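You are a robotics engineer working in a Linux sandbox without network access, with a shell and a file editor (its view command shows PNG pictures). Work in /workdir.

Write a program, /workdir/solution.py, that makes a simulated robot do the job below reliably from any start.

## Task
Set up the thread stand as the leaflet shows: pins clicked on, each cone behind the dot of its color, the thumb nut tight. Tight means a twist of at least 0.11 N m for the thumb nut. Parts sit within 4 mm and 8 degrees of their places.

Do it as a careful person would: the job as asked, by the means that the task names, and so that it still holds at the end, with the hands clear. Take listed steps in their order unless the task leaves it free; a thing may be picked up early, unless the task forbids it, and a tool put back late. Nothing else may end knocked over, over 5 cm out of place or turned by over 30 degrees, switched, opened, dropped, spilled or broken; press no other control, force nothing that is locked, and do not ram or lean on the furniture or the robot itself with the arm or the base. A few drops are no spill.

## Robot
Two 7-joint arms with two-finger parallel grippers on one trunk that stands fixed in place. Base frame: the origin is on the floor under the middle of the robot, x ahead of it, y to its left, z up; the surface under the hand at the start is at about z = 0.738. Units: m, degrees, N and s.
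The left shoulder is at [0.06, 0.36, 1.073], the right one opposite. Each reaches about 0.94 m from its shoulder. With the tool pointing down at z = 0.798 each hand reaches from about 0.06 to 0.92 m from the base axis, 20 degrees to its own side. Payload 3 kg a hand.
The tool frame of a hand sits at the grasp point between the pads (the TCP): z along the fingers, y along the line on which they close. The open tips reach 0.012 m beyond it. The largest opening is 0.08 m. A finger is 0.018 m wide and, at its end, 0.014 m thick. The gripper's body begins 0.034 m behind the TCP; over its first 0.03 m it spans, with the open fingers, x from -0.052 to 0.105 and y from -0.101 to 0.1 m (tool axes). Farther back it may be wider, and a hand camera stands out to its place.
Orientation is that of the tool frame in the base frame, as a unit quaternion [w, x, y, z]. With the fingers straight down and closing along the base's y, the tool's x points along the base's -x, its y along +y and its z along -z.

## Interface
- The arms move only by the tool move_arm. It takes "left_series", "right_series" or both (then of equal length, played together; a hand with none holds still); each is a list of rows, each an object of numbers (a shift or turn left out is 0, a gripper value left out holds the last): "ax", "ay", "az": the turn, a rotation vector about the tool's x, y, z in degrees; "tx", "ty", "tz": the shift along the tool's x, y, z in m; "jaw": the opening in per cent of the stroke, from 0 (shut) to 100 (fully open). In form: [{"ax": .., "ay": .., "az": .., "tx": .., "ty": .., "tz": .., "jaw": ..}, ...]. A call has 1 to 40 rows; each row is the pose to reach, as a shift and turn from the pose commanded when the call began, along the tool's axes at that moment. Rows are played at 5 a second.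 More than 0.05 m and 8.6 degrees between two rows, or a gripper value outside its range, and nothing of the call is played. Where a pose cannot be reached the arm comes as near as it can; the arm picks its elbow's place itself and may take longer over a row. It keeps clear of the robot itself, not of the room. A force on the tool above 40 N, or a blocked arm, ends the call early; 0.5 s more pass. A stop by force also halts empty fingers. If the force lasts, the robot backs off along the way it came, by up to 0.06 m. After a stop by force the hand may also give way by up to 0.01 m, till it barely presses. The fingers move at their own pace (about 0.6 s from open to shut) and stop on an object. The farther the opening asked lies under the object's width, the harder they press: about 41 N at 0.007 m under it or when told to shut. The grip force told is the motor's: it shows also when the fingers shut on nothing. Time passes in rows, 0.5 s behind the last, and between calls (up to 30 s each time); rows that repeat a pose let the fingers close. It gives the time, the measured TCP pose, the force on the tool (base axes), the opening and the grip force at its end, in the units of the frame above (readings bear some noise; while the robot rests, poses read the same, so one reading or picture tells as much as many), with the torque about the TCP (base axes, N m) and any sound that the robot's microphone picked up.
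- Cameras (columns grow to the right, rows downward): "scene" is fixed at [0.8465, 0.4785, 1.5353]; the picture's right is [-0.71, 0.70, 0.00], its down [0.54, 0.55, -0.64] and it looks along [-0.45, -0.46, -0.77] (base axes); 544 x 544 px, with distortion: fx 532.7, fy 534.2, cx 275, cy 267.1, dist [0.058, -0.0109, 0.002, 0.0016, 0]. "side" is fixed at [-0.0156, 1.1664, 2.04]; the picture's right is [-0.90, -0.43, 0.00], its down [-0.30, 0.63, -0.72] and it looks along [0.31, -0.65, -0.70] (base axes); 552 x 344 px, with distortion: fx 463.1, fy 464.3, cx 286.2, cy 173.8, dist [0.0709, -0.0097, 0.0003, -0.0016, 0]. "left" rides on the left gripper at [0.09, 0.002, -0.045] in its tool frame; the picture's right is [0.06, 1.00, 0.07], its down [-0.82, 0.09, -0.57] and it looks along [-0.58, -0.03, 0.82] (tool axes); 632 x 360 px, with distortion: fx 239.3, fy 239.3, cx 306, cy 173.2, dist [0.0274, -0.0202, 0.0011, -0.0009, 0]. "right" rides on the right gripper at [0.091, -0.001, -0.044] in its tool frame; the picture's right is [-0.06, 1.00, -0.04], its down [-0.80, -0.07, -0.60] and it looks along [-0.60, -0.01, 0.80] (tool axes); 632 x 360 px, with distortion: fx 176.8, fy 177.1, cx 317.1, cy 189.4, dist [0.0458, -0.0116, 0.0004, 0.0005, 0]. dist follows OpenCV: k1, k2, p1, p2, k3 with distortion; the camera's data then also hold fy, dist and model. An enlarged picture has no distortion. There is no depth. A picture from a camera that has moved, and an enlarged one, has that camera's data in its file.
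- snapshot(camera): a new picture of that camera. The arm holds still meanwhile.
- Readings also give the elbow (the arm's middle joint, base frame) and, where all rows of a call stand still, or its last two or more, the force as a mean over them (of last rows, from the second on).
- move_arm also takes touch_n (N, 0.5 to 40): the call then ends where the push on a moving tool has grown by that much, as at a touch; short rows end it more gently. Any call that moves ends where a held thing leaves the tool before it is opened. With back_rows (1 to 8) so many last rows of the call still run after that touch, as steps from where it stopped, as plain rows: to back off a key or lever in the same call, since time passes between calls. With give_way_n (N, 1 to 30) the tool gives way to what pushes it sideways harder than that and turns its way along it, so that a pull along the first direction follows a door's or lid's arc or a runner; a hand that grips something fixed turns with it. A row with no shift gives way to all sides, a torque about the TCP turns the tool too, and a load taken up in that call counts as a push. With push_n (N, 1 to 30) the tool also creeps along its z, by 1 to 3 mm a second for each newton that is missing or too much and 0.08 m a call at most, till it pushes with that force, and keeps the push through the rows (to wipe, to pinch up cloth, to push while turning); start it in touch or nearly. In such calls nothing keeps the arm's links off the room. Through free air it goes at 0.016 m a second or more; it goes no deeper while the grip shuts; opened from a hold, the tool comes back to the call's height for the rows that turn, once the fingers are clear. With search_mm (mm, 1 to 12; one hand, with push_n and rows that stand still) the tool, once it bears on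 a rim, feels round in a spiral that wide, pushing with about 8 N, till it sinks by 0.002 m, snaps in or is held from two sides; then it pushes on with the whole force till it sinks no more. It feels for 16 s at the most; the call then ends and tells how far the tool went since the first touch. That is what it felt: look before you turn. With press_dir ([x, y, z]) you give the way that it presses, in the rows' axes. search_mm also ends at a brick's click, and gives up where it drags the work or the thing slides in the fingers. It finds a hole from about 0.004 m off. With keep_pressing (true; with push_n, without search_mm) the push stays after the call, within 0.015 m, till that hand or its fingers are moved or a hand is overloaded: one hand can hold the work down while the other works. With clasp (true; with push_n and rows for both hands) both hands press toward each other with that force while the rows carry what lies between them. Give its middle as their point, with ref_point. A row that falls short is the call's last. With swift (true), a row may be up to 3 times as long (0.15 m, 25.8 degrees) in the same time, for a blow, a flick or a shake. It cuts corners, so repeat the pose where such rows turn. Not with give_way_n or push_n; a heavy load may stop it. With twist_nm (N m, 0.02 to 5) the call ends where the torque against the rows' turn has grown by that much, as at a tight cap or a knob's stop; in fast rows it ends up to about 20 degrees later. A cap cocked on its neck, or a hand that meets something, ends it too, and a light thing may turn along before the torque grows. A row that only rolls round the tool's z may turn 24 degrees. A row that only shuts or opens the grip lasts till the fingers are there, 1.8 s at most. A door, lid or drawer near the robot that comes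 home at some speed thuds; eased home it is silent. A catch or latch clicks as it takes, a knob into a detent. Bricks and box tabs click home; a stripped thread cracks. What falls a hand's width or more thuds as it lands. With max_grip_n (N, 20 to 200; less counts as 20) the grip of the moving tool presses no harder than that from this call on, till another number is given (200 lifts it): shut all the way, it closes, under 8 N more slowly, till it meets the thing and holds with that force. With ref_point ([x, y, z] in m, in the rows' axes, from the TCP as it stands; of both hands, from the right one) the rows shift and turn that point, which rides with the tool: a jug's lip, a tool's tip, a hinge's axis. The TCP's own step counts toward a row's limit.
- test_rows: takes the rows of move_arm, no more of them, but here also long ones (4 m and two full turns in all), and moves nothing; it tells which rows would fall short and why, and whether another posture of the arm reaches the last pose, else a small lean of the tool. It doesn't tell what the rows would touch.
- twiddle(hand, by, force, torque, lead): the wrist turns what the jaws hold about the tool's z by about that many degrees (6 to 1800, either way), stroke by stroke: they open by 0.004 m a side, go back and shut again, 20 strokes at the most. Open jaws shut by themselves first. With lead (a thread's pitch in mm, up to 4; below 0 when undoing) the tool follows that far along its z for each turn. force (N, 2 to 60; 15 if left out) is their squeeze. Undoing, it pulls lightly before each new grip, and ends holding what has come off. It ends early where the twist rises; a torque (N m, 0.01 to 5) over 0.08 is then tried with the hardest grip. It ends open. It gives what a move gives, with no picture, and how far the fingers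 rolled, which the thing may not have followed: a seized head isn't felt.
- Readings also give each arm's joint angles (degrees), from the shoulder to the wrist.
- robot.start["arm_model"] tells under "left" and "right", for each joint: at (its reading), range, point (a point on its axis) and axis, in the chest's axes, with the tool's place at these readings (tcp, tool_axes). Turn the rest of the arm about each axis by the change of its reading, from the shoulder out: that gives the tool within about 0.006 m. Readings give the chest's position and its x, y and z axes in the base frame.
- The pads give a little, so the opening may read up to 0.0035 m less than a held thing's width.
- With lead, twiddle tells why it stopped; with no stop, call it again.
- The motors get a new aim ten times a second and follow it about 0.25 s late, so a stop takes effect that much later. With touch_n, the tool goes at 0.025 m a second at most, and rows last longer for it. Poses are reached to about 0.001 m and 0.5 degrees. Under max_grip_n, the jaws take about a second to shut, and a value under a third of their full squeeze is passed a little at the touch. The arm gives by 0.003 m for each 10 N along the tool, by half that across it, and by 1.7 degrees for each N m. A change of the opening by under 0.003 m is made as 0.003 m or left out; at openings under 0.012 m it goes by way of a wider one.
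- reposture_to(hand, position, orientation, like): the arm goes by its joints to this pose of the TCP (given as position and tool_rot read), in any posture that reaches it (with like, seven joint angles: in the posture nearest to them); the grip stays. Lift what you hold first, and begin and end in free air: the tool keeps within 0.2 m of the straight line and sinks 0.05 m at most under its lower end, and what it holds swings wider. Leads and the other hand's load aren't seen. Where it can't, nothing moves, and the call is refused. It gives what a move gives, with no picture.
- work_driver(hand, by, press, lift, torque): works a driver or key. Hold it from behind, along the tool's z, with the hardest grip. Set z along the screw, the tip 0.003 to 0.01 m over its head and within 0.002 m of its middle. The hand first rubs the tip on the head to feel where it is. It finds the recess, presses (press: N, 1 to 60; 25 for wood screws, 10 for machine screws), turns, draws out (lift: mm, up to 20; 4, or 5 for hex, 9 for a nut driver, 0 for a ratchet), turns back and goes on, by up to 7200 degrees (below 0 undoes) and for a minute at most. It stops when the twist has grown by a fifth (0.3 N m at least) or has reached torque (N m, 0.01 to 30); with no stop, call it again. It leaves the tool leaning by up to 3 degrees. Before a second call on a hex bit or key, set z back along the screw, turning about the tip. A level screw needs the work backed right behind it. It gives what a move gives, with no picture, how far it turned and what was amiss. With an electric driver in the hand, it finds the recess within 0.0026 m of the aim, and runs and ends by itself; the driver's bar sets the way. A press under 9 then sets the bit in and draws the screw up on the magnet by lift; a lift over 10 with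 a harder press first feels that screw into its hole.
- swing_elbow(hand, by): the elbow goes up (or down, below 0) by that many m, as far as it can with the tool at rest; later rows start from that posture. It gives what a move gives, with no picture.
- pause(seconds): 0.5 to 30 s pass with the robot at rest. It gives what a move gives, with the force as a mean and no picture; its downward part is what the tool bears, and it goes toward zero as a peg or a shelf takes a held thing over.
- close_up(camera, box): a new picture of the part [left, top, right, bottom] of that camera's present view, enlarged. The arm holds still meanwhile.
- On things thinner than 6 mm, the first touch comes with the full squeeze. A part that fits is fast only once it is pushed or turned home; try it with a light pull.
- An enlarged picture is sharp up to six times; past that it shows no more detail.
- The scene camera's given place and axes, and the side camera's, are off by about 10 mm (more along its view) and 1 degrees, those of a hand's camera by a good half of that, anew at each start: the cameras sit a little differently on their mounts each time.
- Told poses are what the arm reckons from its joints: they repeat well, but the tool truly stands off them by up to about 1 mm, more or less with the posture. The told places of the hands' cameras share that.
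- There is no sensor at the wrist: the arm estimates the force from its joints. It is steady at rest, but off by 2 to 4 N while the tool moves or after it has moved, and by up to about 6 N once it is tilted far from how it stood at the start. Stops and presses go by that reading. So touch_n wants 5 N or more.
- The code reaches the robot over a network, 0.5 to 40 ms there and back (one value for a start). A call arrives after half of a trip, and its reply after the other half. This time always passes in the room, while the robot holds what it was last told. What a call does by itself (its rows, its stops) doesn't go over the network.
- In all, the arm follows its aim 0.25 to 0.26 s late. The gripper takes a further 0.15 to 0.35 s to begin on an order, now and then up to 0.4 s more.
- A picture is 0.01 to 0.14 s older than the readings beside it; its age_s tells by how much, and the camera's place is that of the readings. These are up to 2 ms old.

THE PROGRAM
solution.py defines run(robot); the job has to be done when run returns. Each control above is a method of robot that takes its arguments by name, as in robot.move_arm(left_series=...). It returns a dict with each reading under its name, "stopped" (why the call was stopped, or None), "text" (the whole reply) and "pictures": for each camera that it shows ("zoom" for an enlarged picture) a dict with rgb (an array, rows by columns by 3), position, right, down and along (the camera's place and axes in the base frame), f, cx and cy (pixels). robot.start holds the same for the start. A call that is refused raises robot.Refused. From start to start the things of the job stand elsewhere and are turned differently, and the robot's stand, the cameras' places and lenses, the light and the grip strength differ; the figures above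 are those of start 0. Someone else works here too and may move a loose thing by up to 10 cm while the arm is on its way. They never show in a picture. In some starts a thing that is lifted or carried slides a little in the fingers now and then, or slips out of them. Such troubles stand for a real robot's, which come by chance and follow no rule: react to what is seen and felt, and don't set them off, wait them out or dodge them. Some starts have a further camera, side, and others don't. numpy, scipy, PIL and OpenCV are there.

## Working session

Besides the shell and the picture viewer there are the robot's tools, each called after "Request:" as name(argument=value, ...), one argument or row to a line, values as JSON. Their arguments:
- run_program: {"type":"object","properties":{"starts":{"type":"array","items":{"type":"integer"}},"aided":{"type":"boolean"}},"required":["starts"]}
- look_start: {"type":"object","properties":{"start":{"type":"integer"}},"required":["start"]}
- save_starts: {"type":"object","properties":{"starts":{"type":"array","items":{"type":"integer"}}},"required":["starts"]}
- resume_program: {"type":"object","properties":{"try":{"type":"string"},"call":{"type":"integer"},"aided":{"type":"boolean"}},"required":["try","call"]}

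Start 0 reads:
time: 0.0
left_position: [0.4729, 0.2154, 1.073]
left_tool_rot: [0.0, -0.001, 1.0, 0.0]
left_contact_force: [0.0, 0.0, 0.0]
left_wrist_torque: [0.0, 0.0, 0.0]
left_opening: 0.0801
left_gripper_force: 0.2
left_joint angles: [10.5, -19.2, 8.3, 138.6, 3.2, 60.4, 16.9]
left_elbow: [0.0308, 0.3532, 1.398]
right_position: [0.5947, -0.1965, 1.0741]
right_tool_rot: [-0.001, -0.002, 1.0, -0.001]
right_contact_force: [0.0, 0.0, 0.0]
right_wrist_torque: [0.0, 0.0, 0.0]
right_opening: 0.0801
right_gripper_force: 0.0
right_joint angles: [12.6, 1.9, 4.5, 115.8, -0.2, 62.4, 16.9]
right_elbow: [0.1489, -0.3341, 1.386]
chest position: [-0.0001, 0.0, 1.0729]
chest axes: [[1.0, 0.0004, 0.0], [-0.0004, 1.0, 0.0], [0.0, 0.0, 1.0]]
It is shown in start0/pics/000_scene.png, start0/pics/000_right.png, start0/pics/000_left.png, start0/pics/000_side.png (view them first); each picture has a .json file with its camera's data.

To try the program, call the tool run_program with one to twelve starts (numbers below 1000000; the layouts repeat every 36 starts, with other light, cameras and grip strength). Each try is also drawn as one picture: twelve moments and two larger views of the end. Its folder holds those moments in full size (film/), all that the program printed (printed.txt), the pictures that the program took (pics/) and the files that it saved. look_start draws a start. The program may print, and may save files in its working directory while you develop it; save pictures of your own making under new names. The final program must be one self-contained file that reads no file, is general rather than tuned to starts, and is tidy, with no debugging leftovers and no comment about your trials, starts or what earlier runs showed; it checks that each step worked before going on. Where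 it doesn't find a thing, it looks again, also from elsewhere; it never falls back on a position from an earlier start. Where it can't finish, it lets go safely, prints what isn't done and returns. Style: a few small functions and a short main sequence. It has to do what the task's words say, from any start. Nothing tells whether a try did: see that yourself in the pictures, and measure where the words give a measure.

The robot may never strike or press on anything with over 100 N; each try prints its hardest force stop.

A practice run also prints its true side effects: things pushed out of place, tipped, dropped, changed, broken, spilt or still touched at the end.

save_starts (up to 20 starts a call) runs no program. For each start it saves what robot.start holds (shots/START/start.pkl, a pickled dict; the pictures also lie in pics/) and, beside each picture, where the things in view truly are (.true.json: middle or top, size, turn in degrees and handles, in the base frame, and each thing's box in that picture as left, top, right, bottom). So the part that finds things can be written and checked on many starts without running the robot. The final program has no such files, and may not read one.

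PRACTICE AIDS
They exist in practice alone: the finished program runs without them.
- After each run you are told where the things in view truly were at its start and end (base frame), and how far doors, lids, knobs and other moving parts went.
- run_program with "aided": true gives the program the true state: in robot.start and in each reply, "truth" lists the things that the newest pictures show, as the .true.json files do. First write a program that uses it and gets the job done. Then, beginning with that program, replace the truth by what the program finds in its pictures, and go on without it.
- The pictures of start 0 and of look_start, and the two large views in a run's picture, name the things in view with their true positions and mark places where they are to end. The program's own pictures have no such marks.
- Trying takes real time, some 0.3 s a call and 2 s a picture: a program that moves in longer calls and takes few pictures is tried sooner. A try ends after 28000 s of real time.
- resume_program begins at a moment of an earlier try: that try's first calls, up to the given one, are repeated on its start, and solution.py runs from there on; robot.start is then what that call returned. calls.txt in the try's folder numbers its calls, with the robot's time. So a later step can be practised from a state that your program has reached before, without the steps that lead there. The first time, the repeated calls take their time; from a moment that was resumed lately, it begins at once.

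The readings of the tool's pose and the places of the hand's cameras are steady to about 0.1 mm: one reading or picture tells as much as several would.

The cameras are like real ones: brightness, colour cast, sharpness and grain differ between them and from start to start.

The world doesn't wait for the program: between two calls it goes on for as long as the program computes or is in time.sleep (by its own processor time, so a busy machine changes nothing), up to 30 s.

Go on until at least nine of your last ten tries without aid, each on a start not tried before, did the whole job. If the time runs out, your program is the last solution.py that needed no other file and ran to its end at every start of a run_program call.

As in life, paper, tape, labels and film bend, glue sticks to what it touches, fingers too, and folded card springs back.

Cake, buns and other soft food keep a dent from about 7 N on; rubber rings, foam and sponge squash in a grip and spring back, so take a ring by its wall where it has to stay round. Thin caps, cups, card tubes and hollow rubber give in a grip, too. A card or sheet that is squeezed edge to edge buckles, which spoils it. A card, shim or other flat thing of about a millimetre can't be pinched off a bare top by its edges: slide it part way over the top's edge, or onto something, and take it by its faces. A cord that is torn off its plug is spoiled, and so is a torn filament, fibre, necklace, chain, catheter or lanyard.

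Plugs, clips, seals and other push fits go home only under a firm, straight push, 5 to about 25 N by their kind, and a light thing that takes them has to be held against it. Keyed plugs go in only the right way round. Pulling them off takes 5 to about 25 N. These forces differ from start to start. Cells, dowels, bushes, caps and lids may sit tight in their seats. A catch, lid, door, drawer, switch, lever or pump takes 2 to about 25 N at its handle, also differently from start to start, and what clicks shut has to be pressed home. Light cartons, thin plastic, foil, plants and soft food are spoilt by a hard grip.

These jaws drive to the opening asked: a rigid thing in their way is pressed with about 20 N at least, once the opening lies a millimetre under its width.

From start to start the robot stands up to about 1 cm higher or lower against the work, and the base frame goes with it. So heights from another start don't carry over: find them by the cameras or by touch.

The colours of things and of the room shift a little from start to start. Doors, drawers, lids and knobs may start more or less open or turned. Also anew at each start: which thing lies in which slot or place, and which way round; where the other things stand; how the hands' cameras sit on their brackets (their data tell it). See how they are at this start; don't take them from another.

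```bash
cd /workdir; ls -laR . | head -50; cat start0/pics/*.json
```

```text
.:
total 16
drwxr-xr-x  4 agent agent 4096 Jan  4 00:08 .
drwxr-xr-x 22 root  root  4096 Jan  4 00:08 ..
drwxr-xr-x  2 agent agent 4096 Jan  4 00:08 pics
drwxr-xr-x  3 agent agent 4096 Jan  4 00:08 start0

./pics:
total 8
drwxr-xr-x 2 agent agent 4096 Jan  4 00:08 .
drwxr-xr-x 4 agent agent 4096 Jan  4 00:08 ..

./start0:
total 12
drwxr-xr-x 3 agent agent 4096 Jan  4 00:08 .
drwxr-xr-x 4 agent agent 4096 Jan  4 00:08 ..
drwxr-xr-x 2 agent agent 4096 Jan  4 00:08 pics

./start0/pics:
total 1592
drwxr-xr-x 2 agent agent   4096 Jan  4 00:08 .
drwxr-xr-x 3 agent agent   4096 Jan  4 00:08 ..
-rw-r--r-- 1 agent agent    277 Jan  1  1970 000_left.json
-rw-r--r-- 1 agent agent 408590 Jan  1  1970 000_left.png
-rw-r--r-- 1 agent agent    277 Jan  1  1970 000_right.json
-rw-r--r-- 1 agent agent 385677 Jan  1  1970 000_right.png
-rw-r--r-- 1 agent agent    274 Jan  1  1970 000_scene.json
-rw-r--r-- 1 agent agent 476460 Jan  1  1970 000_scene.png
-rw-r--r-- 1 agent agent    276 Jan  1  1970 000_side.json
-rw-r--r-- 1 agent agent 326842 Jan  1  1970 000_side.png
{"position": [0.383, 0.218, 1.1184], "right": [-0.0618, 0.9952, -0.0751], "down": [0.8149, 0.0938, 0.5721], "along": [0.5764, -0.0258, -0.8167], "f": 239.3, "cx": 306.0, "cy": 173.2, "fy": 239.3, "dist": [0.0274, -0.0202, 0.0011, -0.0009, 0], "model": "radial", "age_s": 0.039}{"position": [0.503, -0.1973, 1.1177], "right": [0.0581, 0.9977, 0.0348], "down": [0.7974, -0.0675, 0.5996], "along": [0.6007, -0.0071, -0.7995], "f": 176.8, "cx": 317.1, "cy": 189.4, "fy": 177.1, "dist": [0.0458, -0.0116, 0.0004, 0.0005, 0], "model": "radial", "age_s": 0.031}{"position": [0.8465, 0.4785, 1.5353], "right": [-0.7126, 0.7015, 0.0], "down": [0.5378, 0.5463, -0.6422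], "along": [-0.4505, -0.4576, -0.7665], "f": 532.7, "cx": 275.0, "cy": 267.1, "fy": 534.2, "dist": [0.058, -0.0109, 0.002, 0.0016, 0], "model": "radial", "age_s": 0.047}{"position": [-0.0156, 1.1664, 2.04], "right": [-0.904, -0.4275, 0.0], "down": [-0.2974, 0.6289, -0.7184], "along": [0.3071, -0.6494, -0.6957], "f": 463.1, "cx": 286.2, "cy": 173.8, "fy": 464.3, "dist": [0.0709, -0.0097, 0.0003, -0.0016, 0], "model": "radial", "age_s": 0.046}
```

View /workdir/start0/pics/000_scene.png

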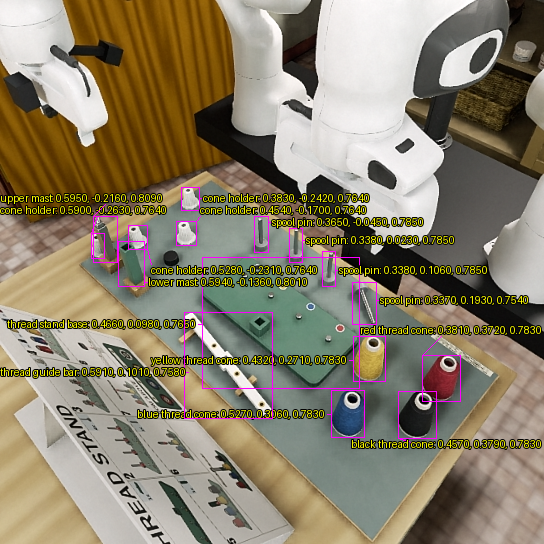

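View /workdir/start0/pics/000_right.png

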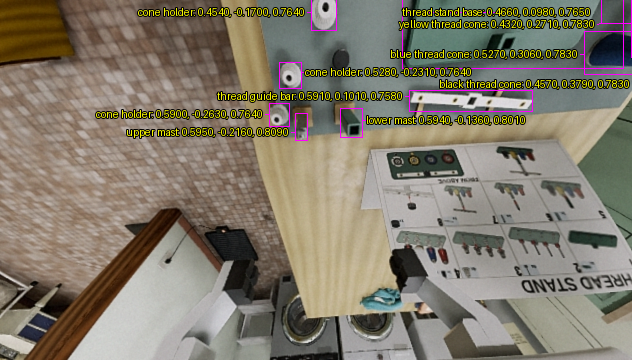

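View /workdir/start0/pics/000_left.png

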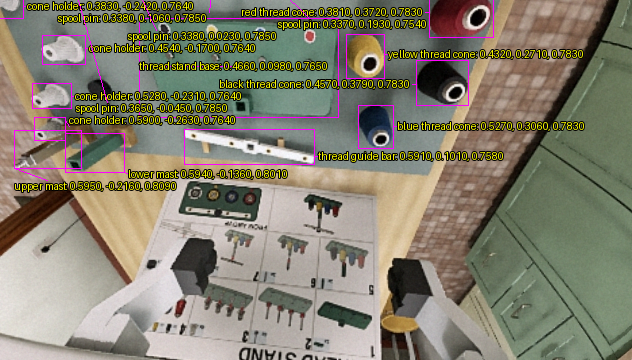

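View /workdir/start0/pics/000_side.png

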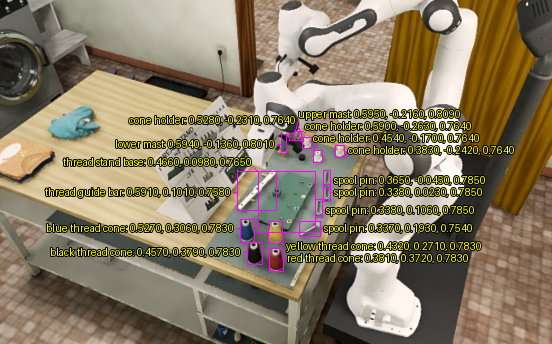

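Request:
save_starts(
  starts=[0,1,2,3,4,5,6,7,8,9,10,11,12,13,14,15,16,17,18,19],
)

```text
shots/0: start.pkl, pics/000_scene.true.json, pics/000_right.true.json, pics/000_left.true.json, pics/000_side.true.json
shots/1: start.pkl, pics/000_scene.true.json, pics/000_right.true.json, pics/000_left.true.json, pics/000_side.true.json
shots/2: start.pkl, pics/000_scene.true.json, pics/000_right.true.json, pics/000_left.true.json, pics/000_side.true.json
shots/3: start.pkl, pics/000_scene.true.json, pics/000_right.true.json, pics/000_left.true.json, pics/000_side.true.json
shots/4: start.pkl, pics/000_scene.true.json, pics/000_right.true.json, pics/000_left.true.json, pics/000_side.true.json
shots/5: start.pkl, pics/000_scene.true.json, pics/000_right.true.json, pics/000_left.true.json, pics/000_side.true.json
shots/6: start.pkl, pics/000_scene.true.json, pics/000_right.true.json, pics/000_left.true.json, pics/000_side.true.json
shots/7: start.pkl, pics/000_scene.true.json, pics/000_right.true.json, pics/000_left.true.json, pics/000_side.true.json
shots/8: start.pkl, pics/000_scene.true.json, pics/000_right.true.json, pics/000_left.true.json, pics/000_side.true.json
shots/9: start.pkl, pics/000_scene.true.json, pics/000_right.true.json, pics/000_left.true.json, pics/000_side.true.json
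shots/10: start.pkl, pics/000_scene.true.json, pics/000_right.true.json, pics/000_left.true.json, pics/000_side.true.json
shots/11: start.pkl, pics/000_scene.true.json, pics/000_right.true.json, pics/000_left.true.json, pics/000_side.true.json
shots/12: start.pkl, pics/000_scene.true.json, pics/000_right.true.json, pics/000_left.true.json, pics/000_side.true.json
shots/13: start.pkl, pics/000_scene.true.json, pics/000_right.true.json, pics/000_left.true.json, pics/000_side.true.json
shots/14: start.pkl, pics/000_scene.true.json, pics/000_right.true.json, pics/000_left.true.json, pics/000_side.true.json
shots/15: start.pkl, pics/000_scene.true.json, pics/000_right.true.json, pics/000_left.true.json, pics/000_side.true.json
shots/16: start.pkl, pics/000_scene.true.json, pics/000_right.true.json, pics/000_left.true.json, pics/000_side.true.json
shots/17: start.pkl, pics/000_scene.true.json, pics/000_right.true.json, pics/000_left.true.json, pics/000_side.true.json
shots/18: start.pkl, pics/000_scene.true.json, pics/000_right.true.json, pics/000_left.true.json, pics/000_side.true.json
shots/19: start.pkl, pics/000_scene.true.json, pics/000_right.true.json, pics/000_left.true.json, pics/000_side.true.json
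```

```bash
cd /workdir; ls -R shots/0; cat shots/0/pics/*scene*.true.json; nproc; free -g; python3 -V; pip list 2>/dev/null
```

```text
shots/0:
pics
start.pkl

shots/0/pics:
000_left.json
000_left.png
000_left.true.json
000_right.json
000_right.png
000_right.true.json
000_scene.json
000_scene.png
000_scene.true.json
000_side.json
000_side.png
000_side.true.json
{"time_s": 0.0, "things": [{"name": "thread stand base", "centre": [0.466, 0.098, 0.765], "size": [0.274, 0.124, 0.04], "yaw": -89.0, "tilt": 0, "foot_top_z": [0.745, 0.785], "box": [202, 257, 359, 388]}, {"name": "cone holder", "centre": [0.59, -0.263, 0.764], "size": [0.037, 0.037, 0.038], "yaw": -81.0, "tilt": 0, "foot_top_z": [0.745, 0.783], "box": [91, 233, 104, 258]}, {"name": "red thread cone", "centre": [0.381, 0.372, 0.783], "size": [0.047, 0.047, 0.077], "yaw": -141.0, "tilt": 0, "foot_top_z": [0.745, 0.822], "box": [422, 355, 460, 401]}, {"name": "cone holder", "centre": [0.383, -0.242, 0.764], "size": [0.037, 0.037, 0.038], "yaw": 102.0, "tilt": 0, "foot_top_z": [0.745, 0.783], "box": [181, 187, 199, 210]}, {"name": "blue thread cone", "centre": [0.527, 0.306, 0.783], "size": [0.047, 0.047, 0.077], "yaw": 96.0, "tilt": 0, "foot_top_z": [0.745, 0.822], "box": [331, 390, 364, 437]}, {"name": "cone holder", "centre": [0.454, -0.17, 0.764], "size": [0.037, 0.037, 0.038], "yaw": 141.0, "tilt": 0, "foot_top_z": [0.745, 0.783], "box": [176, 221, 196, 245]}, {"name": "yellow thread cone", "centre": [0.432, 0.271, 0.783], "size": [0.047, 0.047, 0.077], "yaw": 132.0, "tilt": 0, "foot_top_z": [0.745, 0.822], "box": [353, 336, 385, 381]}, {"name": "cone holder", "centre": [0.528, -0.231, 0.764], "size": [0.037, 0.037, 0.038], "yaw": 2.0, "tilt": 0, "foot_top_z": [0.745, 0.783], "box": [128, 225, 147, 249]}, {"name":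 "black thread cone", "centre": [0.457, 0.379, 0.783], "size": [0.047, 0.047, 0.077], "yaw": -83.0, "tilt": 0, "foot_top_z": [0.745, 0.822], "box": [398, 391, 436, 438]}, {"name": "lower mast", "centre": [0.594, -0.136, 0.801], "size": [0.02, 0.02, 0.11], "yaw": -89.0, "tilt": 0, "foot_top_z": [0.746, 0.856], "box": [118, 241, 144, 286]}, {"name": "upper mast", "centre": [0.595, -0.216, 0.809], "size": [0.017, 0.017, 0.126], "yaw": -89.0, "tilt": 0, "foot_top_z": [0.746, 0.871], "box": [93, 216, 117, 262]}, {"name": "thread guide bar", "centre": [0.591, 0.101, 0.758], "size": [0.23, 0.023, 0.01], "yaw": 82.0, "tilt": 0, "foot_top_z": [0.753, 0.763], "box": [184, 312, 272, 418]}, {"name": "spool pin", "centre": [0.337, 0.193, 0.754], "size": [0.026, 0.026, 0.08], "yaw": 57.0, "tilt": 98, "foot_top_z": [0.736, 0.772], "box": [352, 282, 376, 324]}, {"name": "spool pin", "centre": [0.338, 0.106, 0.785], "size": [0.026, 0.026, 0.08], "yaw": 150.0, "tilt": 0, "foot_top_z": [0.745, 0.825], "box": [322, 251, 335, 286]}, {"name": "spool pin", "centre": [0.338, 0.023, 0.785], "size": [0.026, 0.026, 0.08], "yaw": 128.0, "tilt": 0, "foot_top_z": [0.745, 0.825], "box": [289, 228, 302, 262]}, {"name": "spool pin", "centre": [0.365, -0.045, 0.785], "size": [0.026, 0.026, 0.08], "yaw": 74.0, "tilt": 0, "foot_top_z": [0.745, 0.825], "box": [254, 216, 268, 252]}]}2
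               total        used        free      shared  buff/cache   available
Mem:               3           0           3           0           0           3
Swap:              0           0           0
Python 3.13.15
```

```bash
cd /workdir; python3 -c "
import pickle
d=pickle.load(open('shots/0/start.pkl','rb'))
for k,v in d.items():
    if k=='pictures':
        for c,p in v.items(): print(c,{a:(b.shape if hasattr(b,'shape') and a=='rgb' else b) for a,b in p.items()})
    else: print(k,':',v)
import cv2,scipy,numpy;print(cv2.__version__,scipy.__version__,numpy.__version__)
"
python3 -c "import torch" ; python3 -c "import sklearn"; python3 -c "import matplotlib"; python3 -c "import numba"; which gcc g++ cc
```

```text
stopped : None
text : time: 0.0
left_position: [0.4729, 0.2154, 1.073]
left_tool_rot: [0.0, -0.001, 1.0, 0.0]
left_contact_force: [0.0, 0.0, 0.0]
left_wrist_torque: [0.0, 0.0, 0.0]
left_opening: 0.0801
left_gripper_force: 0.2
left_joint angles: [10.5, -19.2, 8.3, 138.6, 3.2, 60.4, 16.9]
left_elbow: [0.0308, 0.3532, 1.398]
right_position: [0.5947, -0.1965, 1.0741]
right_tool_rot: [-0.001, -0.002, 1.0, -0.001]
right_contact_force: [0.0, 0.0, 0.0]
right_wrist_torque: [0.0, 0.0, 0.0]
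right_opening: 0.0801
right_gripper_force: 0.0
right_joint angles: [12.6, 1.9, 4.5, 115.8, -0.2, 62.4, 16.9]
right_elbow: [0.1489, -0.3341, 1.386]
chest position: [-0.0001, 0.0, 1.0729]
chest axes: [[1.0, 0.0004, 0.0], [-0.0004, 1.0, 0.0], [0.0, 0.0, 1.0]]
time : 0.0
left_position : [0.4729, 0.2154, 1.073]
left_tool_rot : [0.0, -0.001, 1.0, 0.0]
left_contact_force : [0.0, 0.0, 0.0]
left_wrist_torque : [0.0, 0.0, 0.0]
left_opening : 0.0801
left_gripper_force : 0.2
left_joint angles : [10.5, -19.2, 8.3, 138.6, 3.2, 60.4, 16.9]
left_elbow : [0.0308, 0.3532, 1.398]
right_position : [0.5947, -0.1965, 1.0741]
right_tool_rot : [-0.001, -0.002, 1.0, -0.001]
right_contact_force : [0.0, 0.0, 0.0]
right_wrist_torque : [0.0, 0.0, 0.0]
right_opening : 0.0801
right_gripper_force : 0.0
right_joint angles : [12.6, 1.9, 4.5, 115.8, -0.2, 62.4, 16.9]
right_elbow : [0.1489, -0.3341, 1.386]
chest position : [-0.0001, 0.0, 1.0729]
chest axes : [[1.0, 0.0004, 0.0], [-0.0004, 1.0, 0.0], [0.0, 0.0, 1.0]]
scene {'position': array([0.8465, 0.4785, 1.5353]), 'right': array([-0.7126,  0.7015,  0.    ]), 'down': array([ 0.5378,  0.5463, -0.6422]), 'along': array([-0.4505, -0.4576, -0.7665]), 'f': 532.7, 'cx': 275.0, 'cy': 267.1, 'fy': 534.2, 'dist': array([ 0.058 , -0.0109,  0.002 ,  0.0016,  0.    ]), 'model': 'radial', 'age_s': 0.047, 'rgb': (544, 544, 3)}
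right {'position': array([ 0.503 , -0.1973,  1.1177]), 'right': array([0.0581, 0.9977, 0.0348]), 'down': array([ 0.7974, -0.0675,  0.5996]), 'along': array([ 0.6007, -0.0071, -0.7995]), 'f': 176.8, 'cx': 317.1, 'cy': 189.4, 'fy': 177.1, 'dist': array([ 0.0458, -0.0116,  0.0004,  0.0005,  0.    ]), 'model': 'radial', 'age_s': 0.031, 'rgb': (360, 632, 3)}
left {'position': array([0.383 , 0.218 , 1.1184]), 'right': array([-0.0618,  0.9952, -0.0751]), 'down': array([0.8149, 0.0938, 0.5721]), 'along': array([ 0.5764, -0.0258, -0.8167]), 'f': 239.3, 'cx': 306.0, 'cy': 173.2, 'fy': 239.3, 'dist': array([ 0.0274, -0.0202,  0.0011, -0.0009,  0.    ]), 'model': 'radial', 'age_s': 0.039, 'rgb': (360, 632, 3)}
side {'position': array([-0.0156,  1.1664,  2.04  ]), 'right': array([-0.904 , -0.4275,  0.    ]), 'down': array([-0.2974,  0.6289, -0.7184]), 'along': array([ 0.3071, -0.6494, -0.6957]), 'f': 463.1, 'cx': 286.2, 'cy': 173.8, 'fy': 464.3, 'dist': array([ 0.0709, -0.0097,  0.0003, -0.0016,  0.    ]), 'model': 'radial', 'age_s': 0.046, 'rgb': (344, 552, 3)}
arm_model : {'left': {'at': [10.48, -19.17, 8.34, 138.63, 3.15, 60.38, 16.88], 'range': [[-164.0, 164.0], [-99.0, 99.0], [-164.0, 164.0], [6.0, 174.0], [-164.0, 164.0], [-33.0, 179.0], [-209.0, 119.0]], 'point': [[0.06, 0.36, 0.0], [0.06, 0.36, 0.0], [-0.042, 0.3789, 0.2985], [0.0316, 0.3531, 0.3253], [0.3888, 0.2405, 0.2071], [0.3888, 0.2405, 0.2071], [0.4731, 0.215, 0.1001]], 'axis': [[0.0, 0.0, -1.0], [0.1819, 0.9833, 0.0], [0.3229, -0.0597, -0.9446], [0.3146, 0.948, 0.0476], [-0.8322, 0.2514, 0.4942], [0.289, 0.9573, -0.0002], [0.0, 0.0002, 1.0]], 'slides': [False, False, False, False, False, False, False], 'tcp': [0.4731, 0.215, 0.0001], 'tool_axes': [[-1.0, -0.0015, 0.0], [-0.0015, 1.0, -0.0002], [0.0, -0.0002, -1.0]]},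 'right': {'at': [12.57, 1.85, 4.46, 115.79, -0.21, 62.44, 16.94], 'range': [[-164.0, 164.0], [-99.0, 99.0], [-164.0, 164.0], [6.0, 174.0], [-164.0, 164.0], [-33.0, 179.0], [-209.0, 119.0]], 'point': [[0.06, -0.36, 0.0], [0.06, -0.36, 0.0], [0.07, -0.3578, 0.3158], [0.1488, -0.3336, 0.3132], [0.5106, -0.2225, 0.2081], [0.5106, -0.2225, 0.2081], [0.5946, -0.1967, 0.101]], 'axis': [[0.0, 0.0, 1.0], [-0.2177, 0.976, 0.0], [0.0316, 0.007, 0.9995], [-0.2929, 0.9561, 0.0025], [0.8467, 0.2606, -0.4639], [-0.2945, 0.9556, -0.0007], [-0.001, -0.001, -1.0]], 'slides': [False, False, False, False, False, False, False], 'tcp': [0.5945, -0.1968, 0.001], 'tool_axes': [[-1.0, -0.0032, 0.001], [-0.0032, 1.0, -0.001], [-0.001, -0.001, -1.0]]}}
4.12.0 1.16.1 2.3.5Traceback (most recent call last):
  File "<string>", line 1, in <module>
    import torch
ModuleNotFoundError: No module named 'torch'
Traceback (most recent call last):
  File "<string>", line 1, in <module>
    import sklearn
ModuleNotFoundError: No module named 'sklearn'
Traceback (most recent call last):
  File "<string>", line 1, in <module>
    import matplotlib
ModuleNotFoundError: No module named 'matplotlib'
Traceback (most recent call last):
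  File "<string>", line 1, in <module>
    import numba
ModuleNotFoundError: No module named 'numba'
which: no gcc in (/usr/local/sbin:/usr/local/bin:/usr/sbin:/usr/bin:/sbin:/bin)
which: no g++ in (/usr/local/sbin:/usr/local/bin:/usr/sbin:/usr/bin:/sbin:/bin)
which: no cc in (/usr/local/sbin:/usr/local/bin:/usr/sbin:/usr/bin:/sbin:/bin)
```

```bash
cd /workdir; python3 -c "
from PIL import Image
W=Image.new('RGB',(544*3,544*2))
for i in range(6):
    W.paste(Image.open(f'shots/{i+1}/pics/000_scene.png'),((i%3)*544,(i//3)*544))
W.save('pics/m1.png')
import json
for i in range(20):
    print(i,[Image.open(f'shots/{i}/pics/000_{c}.png').size for c in ['scene','left','right','side']],[json.load(open(f'shots/{i}/pics/000_{c}.json'))['f'] for c in ['scene','left','right','side']], json.load(open(f'shots/{i}/pics/000_scene.json'))['position'])
"
```

```text
0 [(544, 544), (632, 360), (632, 360), (552, 344)] [532.7, 239.3, 176.8, 463.1] [0.8465, 0.4785, 1.5353]
1 [(544, 544), (632, 360), (632, 360), (552, 344)] [528.7, 144.8, 167.6, 467.7] [0.0829, 0.7761, 1.335]
2 [(544, 544), (632, 360), (632, 360), (552, 344)] [594.2, 224.7, 125.0, 463.1] [0.8514, 0.7589, 1.4428]
3 [(544, 544), (632, 360), (632, 360), (552, 344)] [734.1, 166.2, 153.8, 481.9] [1.0593, 1.1247, 1.5678]
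4 [(544, 544), (632, 360), (632, 360), (552, 344)] [581.1, 146.0, 156.4, 439.3] [0.8335, 0.5877, 1.5461]
5 [(544, 544), (632, 360), (632, 360), (552, 344)] [488.3, 151.5, 157.8, 394.6] [0.9327, 0.7369, 1.4038]
6 [(544, 544), (632, 360), (632, 360), (552, 344)] [474.3, 144.8, 147.8, 461.1] [0.7979, 0.6394, 1.561]
7 [(544, 544), (632, 360), (632, 360), (552, 344)] [681.3, 169.9, 164.8, 454.0] [1.1965, 0.4127, 1.4588]
8 [(544, 544), (632, 360), (632, 360), (552, 344)] [609.4, 222.9, 247.1, 472.4] [1.0074, 0.3455, 1.5951]
9 [(544, 544), (632, 360), (632, 360), (552, 344)] [498.0, 143.0, 162.1, 477.1] [0.2, 1.1763, 1.4005]
10 [(544, 544), (632, 360), (632, 360), (552, 344)] [513.3, 181.2, 173.7, 344.1] [-0.0364, 0.0, 1.5982]
11 [(544, 544), (632, 360), (632, 360), (552, 344)] [756.4, 154.8, 202.7, 401.8] [-0.2181, 1.6356, 2.1499]
12 [(544, 544), (632, 360), (632, 360), (552, 344)] [543.9, 224.6, 160.3, 472.4] [1.0529, 0.4521, 1.5037]
13 [(544, 544), (632, 360), (632, 360), (552, 344)] [498.7, 146.7, 183.5, 472.4] [0.9895, 0.7318, 1.5192]
14 [(544, 544), (632, 360), (632, 360), (552, 344)] [571.7, 195.0, 147.9, 454.0] [0.8665, 0.5218, 1.6087]
15 [(544, 544), (632, 360), (632, 360), (552, 344)] [536.2, 162.4, 221.5, 409.0] [0.6916, -0.6325, 1.4693]
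16 [(544, 544), (632, 360), (632, 360), (552, 344)] [741.5, 149.2, 234.9, 373.1] [-0.3534, -0.0399, 2.2097]
17 [(544, 544), (632, 360), (632, 360), (552, 344)] [534.4, 195.0, 191.3, 458.5] [0.8069, 0.8825, 1.3403]
18 [(544, 544), (632, 360), (632, 360), (552, 344)] [741.5, 211.9, 162.2, 334.2] [0.0149, -0.8004, 1.5543]
19 [(544, 544), (632, 360), (632, 360), (552, 344)] [664.4, 180.9, 236.7, 477.1] [-0.0306, 1.2862, 1.5171]
```

View /workdir/pics/m1.png

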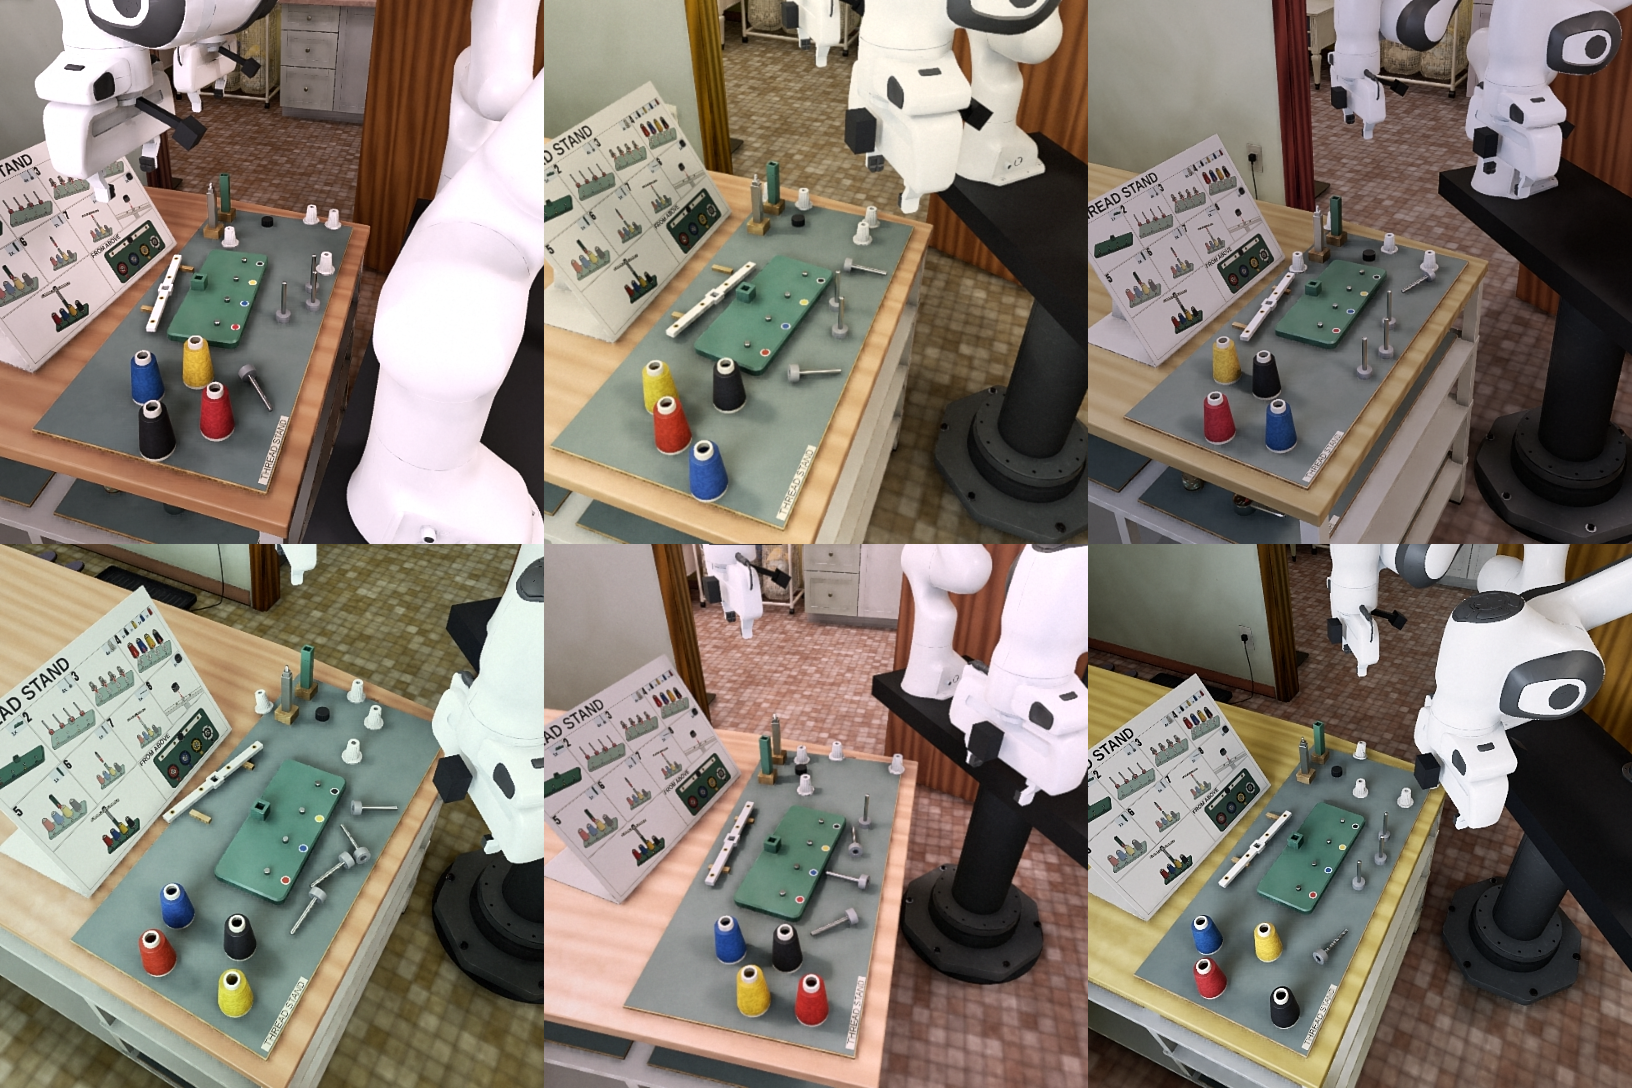

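```bash
cd /workdir; cat > solution.py <<'E'
def run(robot):
    for cam,box in [('left',[130,160,400,360]),('left',[150,170,280,260]),('left',[260,180,390,280]),('left',[230,260,390,360]),('left',[140,260,300,360]),('right',[360,140,500,230]),('right',[370,200,510,290]),('scene',[190,240,370,420]),('scene',[80,170,220,310]),('scene',[240,200,390,350]),('scene',[320,320,470,470])]:
        r=robot.close_up(camera=cam,box=box)
        p=r['pictures']['zoom']
        print({k:(v.shape if k=='rgb' else v) for k,v in p.items()})
    print(r['text'])
E
```

```text
(no output)
```

Request:
run_program(
  starts=[0],
)

```text
start 0: the program ran to its end; ended at 0 s after 11 calls; force stops 0; side effects: none; picture: runs/002_start0/film.png
truly, at the start (base frame, m): thread stand base middle [0.466, 0.098, 0.765], turned -89.0 degrees; cone holder middle [0.59, -0.263, 0.764], turned -81.0 degrees; red thread cone middle [0.381, 0.372, 0.783], turned -141.0 degrees; cone holder middle [0.383, -0.242, 0.764], turned 102.0 degrees; blue thread cone middle [0.527, 0.306, 0.783], turned 96.0 degrees; cone holder middle [0.454, -0.17, 0.764], turned 141.0 degrees; yellow thread cone middle [0.432, 0.271, 0.783], turned 132.0 degrees; cone holder middle [0.528, -0.231, 0.764], turned 2.0 degrees; black thread cone middle [0.457, 0.379, 0.783], turned -83.0 degrees; lower mast middle [0.594, -0.136, 0.801], turned -89.0 degrees; upper mast middle [0.595, -0.216, 0.809], turned -89.0 degrees; thread guide bar middle [0.591, 0.101, 0.758], turned 82.0 degrees; spool pin middle [0.337, 0.193, 0.754], turned 57.0 degrees; spool pin middle [0.338, 0.106, 0.785], turned 150.0 degrees; spool pin middle [0.338, 0.023, 0.785], turned 128.0 degrees; spool pin middle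 [0.365, -0.045, 0.785], turned 74.0 degrees
truly, at the end (base frame, m): thread stand base middle [0.466, 0.098, 0.765], turned -89.0 degrees; cone holder middle [0.59, -0.263, 0.764], turned -81.0 degrees; red thread cone middle [0.381, 0.372, 0.783], turned -141.0 degrees; cone holder middle [0.383, -0.242, 0.764], turned 102.0 degrees; blue thread cone middle [0.527, 0.306, 0.783], turned 96.0 degrees; cone holder middle [0.454, -0.17, 0.764], turned 141.0 degrees; yellow thread cone middle [0.432, 0.271, 0.783], turned 132.0 degrees; cone holder middle [0.528, -0.231, 0.764], turned 2.0 degrees; black thread cone middle [0.457, 0.379, 0.783], turned -83.0 degrees; lower mast middle [0.594, -0.136, 0.801], turned -89.0 degrees; upper mast middle [0.595, -0.216, 0.809], turned -89.0 degrees; thread guide bar middle [0.591, 0.101, 0.758], turned 82.0 degrees; spool pin middle [0.337, 0.193, 0.754], turned 57.0 degrees; spool pin middle [0.338, 0.106, 0.785], turned 150.0 degrees; spool pin middle [0.338, 0.023, 0.785], turned 128.0 degrees; spool pin middle [0.365, -0.045, 0.785], turned 74.0 degrees
rray([0.815 , 0.0941, 0.5718]), 'along': array([ 0.5761, -0.0258, -0.8169]), 'f': 955.4, 'cx': 676.1, 'cy': 12.7, 'age_s': 0.033, 'rgb': (357, 632, 3)}
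{'position': array([0.383 , 0.2178, 1.1184]), 'right': array([-0.062 ,  0.9952, -0.0752]), 'down': array([0.815 , 0.0941, 0.5718]), 'along': array([ 0.5761, -0.0258, -0.8169]), 'f': 860.1, 'cx': 248.0, 'cy': -24.2, 'age_s': 0.02, 'rgb': (357, 632, 3)}
{'position': array([0.383 , 0.2178, 1.1184]), 'right': array([-0.062 ,  0.9952, -0.0752]), 'down': array([0.815 , 0.0941, 0.5718]), 'along': array([ 0.5761, -0.0258, -0.8169]), 'f': 868.4, 'cx': 301.3, 'cy': -312.8, 'age_s': 0.04, 'rgb': (357, 632, 3)}
{'position': array([0.383 , 0.2178, 1.1184]), 'right': array([-0.062 ,  0.9952, -0.0752]), 'down': array([0.815 , 0.0941, 0.5718]), 'along': array([ 0.5761, -0.0258, -0.8169]), 'f': 862.5, 'cx': 622.2, 'cy': -308.8, 'age_s': 0.026, 'rgb': (357, 632, 3)}
{'position': array([ 0.503 , -0.1976,  1.1177]), 'right': array([0.0584, 0.9977, 0.0346]), 'down': array([ 0.7973, -0.0676,  0.5998]), 'along': array([ 0.6008, -0.0074, -0.7994]), 'f': 707.6, 'cx': -122.8, 'cy': 196.2, 'age_s': 0.028, 'rgb': (357, 632, 3)}
{'position': array([ 0.503 , -0.1976,  1.1177]), 'right': array([0.0584, 0.9977, 0.0347]), 'down': array([ 0.7973, -0.0676,  0.5998]), 'along': array([ 0.6008, -0.0074, -0.7994]), 'f': 713.8, 'cx': -164.0, 'cy': -41.0, 'age_s': 0.015, 'rgb': (357, 632, 3)}
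{'position': array([0.8465, 0.4785, 1.5353]), 'right': array([-0.7126,  0.7015,  0.    ]), 'down': array([ 0.5378,  0.5463, -0.6422]), 'along': array([-0.4505, -0.4576, -0.7665]), 'f': 1613.1, 'cx': 257.1, 'cy': 83.3, 'age_s': 0.041, 'rgb': (544, 544, 3)}
{'position': array([0.8465, 0.4785, 1.5353]), 'right': array([-0.7126,  0.7015,  0.    ]), 'down': array([ 0.5378,  0.5463, -0.6422]), 'along': array([-0.4505, -0.4576, -0.7665]), 'f': 2078.5, 'cx': 757.4, 'cy': 377.3, 'age_s': 0.027, 'rgb': (544, 544, 3)}
{'position': array([0.8465, 0.4785, 1.5353]), 'right': array([-0.7126,  0.7015,  0.    ]), 'down': array([ 0.5378,  0.5463, -0.6422]), 'along': array([-0.4505, -0.4576, -0.7665]), 'f': 1937.1, 'cx': 127.3, 'cy': 243.7, 'age_s': 0.047, 'rgb': (544, 544, 3)}
{'position': array([0.8465, 0.4785, 1.5353]), 'right': array([-0.7126,  0.7015,  0.    ]), 'down': array([ 0.5378,  0.5463, -0.6422]), 'along': array([-0.4505, -0.4576, -0.7665]), 'f': 1949.6, 'cx': -162.6, 'cy': -189.7, 'age_s': 0.034, 'rgb': (544, 544, 3)}
3.66 times; it has an f, cx and cy of its own
```

Request:
save_starts(
  starts=[20,21,22,23,24,25,26,27,28,29,30,31,32,33,34,35],
)

```text
shots/20: start.pkl, pics/000_scene.true.json, pics/000_right.true.json, pics/000_left.true.json, pics/000_side.true.json
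shots/21: start.pkl, pics/000_scene.true.json, pics/000_right.true.json, pics/000_left.true.json, pics/000_side.true.json
shots/22: start.pkl, pics/000_scene.true.json, pics/000_right.true.json, pics/000_left.true.json, pics/000_side.true.json
shots/23: start.pkl, pics/000_scene.true.json, pics/000_right.true.json, pics/000_left.true.json, pics/000_side.true.json
shots/24: start.pkl, pics/000_scene.true.json, pics/000_right.true.json, pics/000_left.true.json, pics/000_side.true.json
shots/25: start.pkl, pics/000_scene.true.json, pics/000_right.true.json, pics/000_left.true.json, pics/000_side.true.json
shots/26: start.pkl, pics/000_scene.true.json, pics/000_right.true.json, pics/000_left.true.json, pics/000_side.true.json
shots/27: start.pkl, pics/000_scene.true.json, pics/000_right.true.json, pics/000_left.true.json, pics/000_side.true.json
shots/28: start.pkl, pics/000_scene.true.json, pics/000_right.true.json, pics/000_left.true.json, pics/000_side.true.json
shots/29: start.pkl, pics/000_scene.true.json, pics/000_right.true.json, pics/000_left.true.json, pics/000_side.true.json
shots/30: start.pkl, pics/000_scene.true.json, pics/000_right.true.json, pics/000_left.true.json, pics/000_side.true.json
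shots/31: start.pkl, pics/000_scene.true.json, pics/000_right.true.json, pics/000_left.true.json, pics/000_side.true.json
shots/32: start.pkl, pics/000_scene.true.json, pics/000_right.true.json, pics/000_left.true.json, pics/000_side.true.json
shots/33: start.pkl, pics/000_scene.true.json, pics/000_right.true.json, pics/000_left.true.json, pics/000_side.true.json
shots/34: start.pkl, pics/000_scene.true.json, pics/000_right.true.json, pics/000_left.true.json, pics/000_side.true.json
shots/35: start.pkl, pics/000_scene.true.json, pics/000_right.true.json, pics/000_left.true.json, pics/000_side.true.json
```

```bash
cd /workdir; ls runs/002_start0 runs/002_start0/pics; cat runs/002_start0/calls.txt; cat > mont.py <<'E'
import sys
from PIL import Image
out=sys.argv[1]; cols=int(sys.argv[2]); rot=int(sys.argv[3]); fs=sys.argv[4:]
ims=[Image.open(f).convert('RGB').rotate(rot) for f in fs]
w=max(i.width for i in ims);h=max(i.height for i in ims)
W=Image.new('RGB',(w*cols,h*((len(ims)+cols-1)//cols)))
for k,i in enumerate(ims): W.paste(i,((k%cols)*w,(k//cols)*h))
W.save(out)
E
P=runs/002_start0/pics; python3 mont.py pics/m1.png 2 180 $(ls $P/*zoom*.png | head -7); python3 mont.py pics/m2.png 2 0 $(ls $P/*zoom*.png | tail -4)
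```

```text
runs/002_start0:
calls.txt
film
film.png
pics
printed.txt
solution.py

runs/002_start0/pics:
000_left.json
000_left.png
000_right.json
000_right.png
000_scene.json
000_scene.png
000_side.json
000_side.png
001_zoom.json
001_zoom.png
002_zoom.json
002_zoom.png
003_zoom.json
003_zoom.png
004_zoom.json
004_zoom.png
005_zoom.json
005_zoom.png
006_zoom.json
006_zoom.png
007_zoom.json
007_zoom.png
008_zoom.json
008_zoom.png
009_zoom.json
009_zoom.png
010_zoom.json
010_zoom.png
011_zoom.json
011_zoom.png
1 0.0 s close_up
2 0.1 s close_up
3 0.1 s close_up
4 0.1 s close_up
5 0.1 s close_up
6 0.1 s close_up
7 0.1 s close_up
8 0.2 s close_up
9 0.2 s close_up
10 0.2 s close_up
11 0.2 s close_up
```

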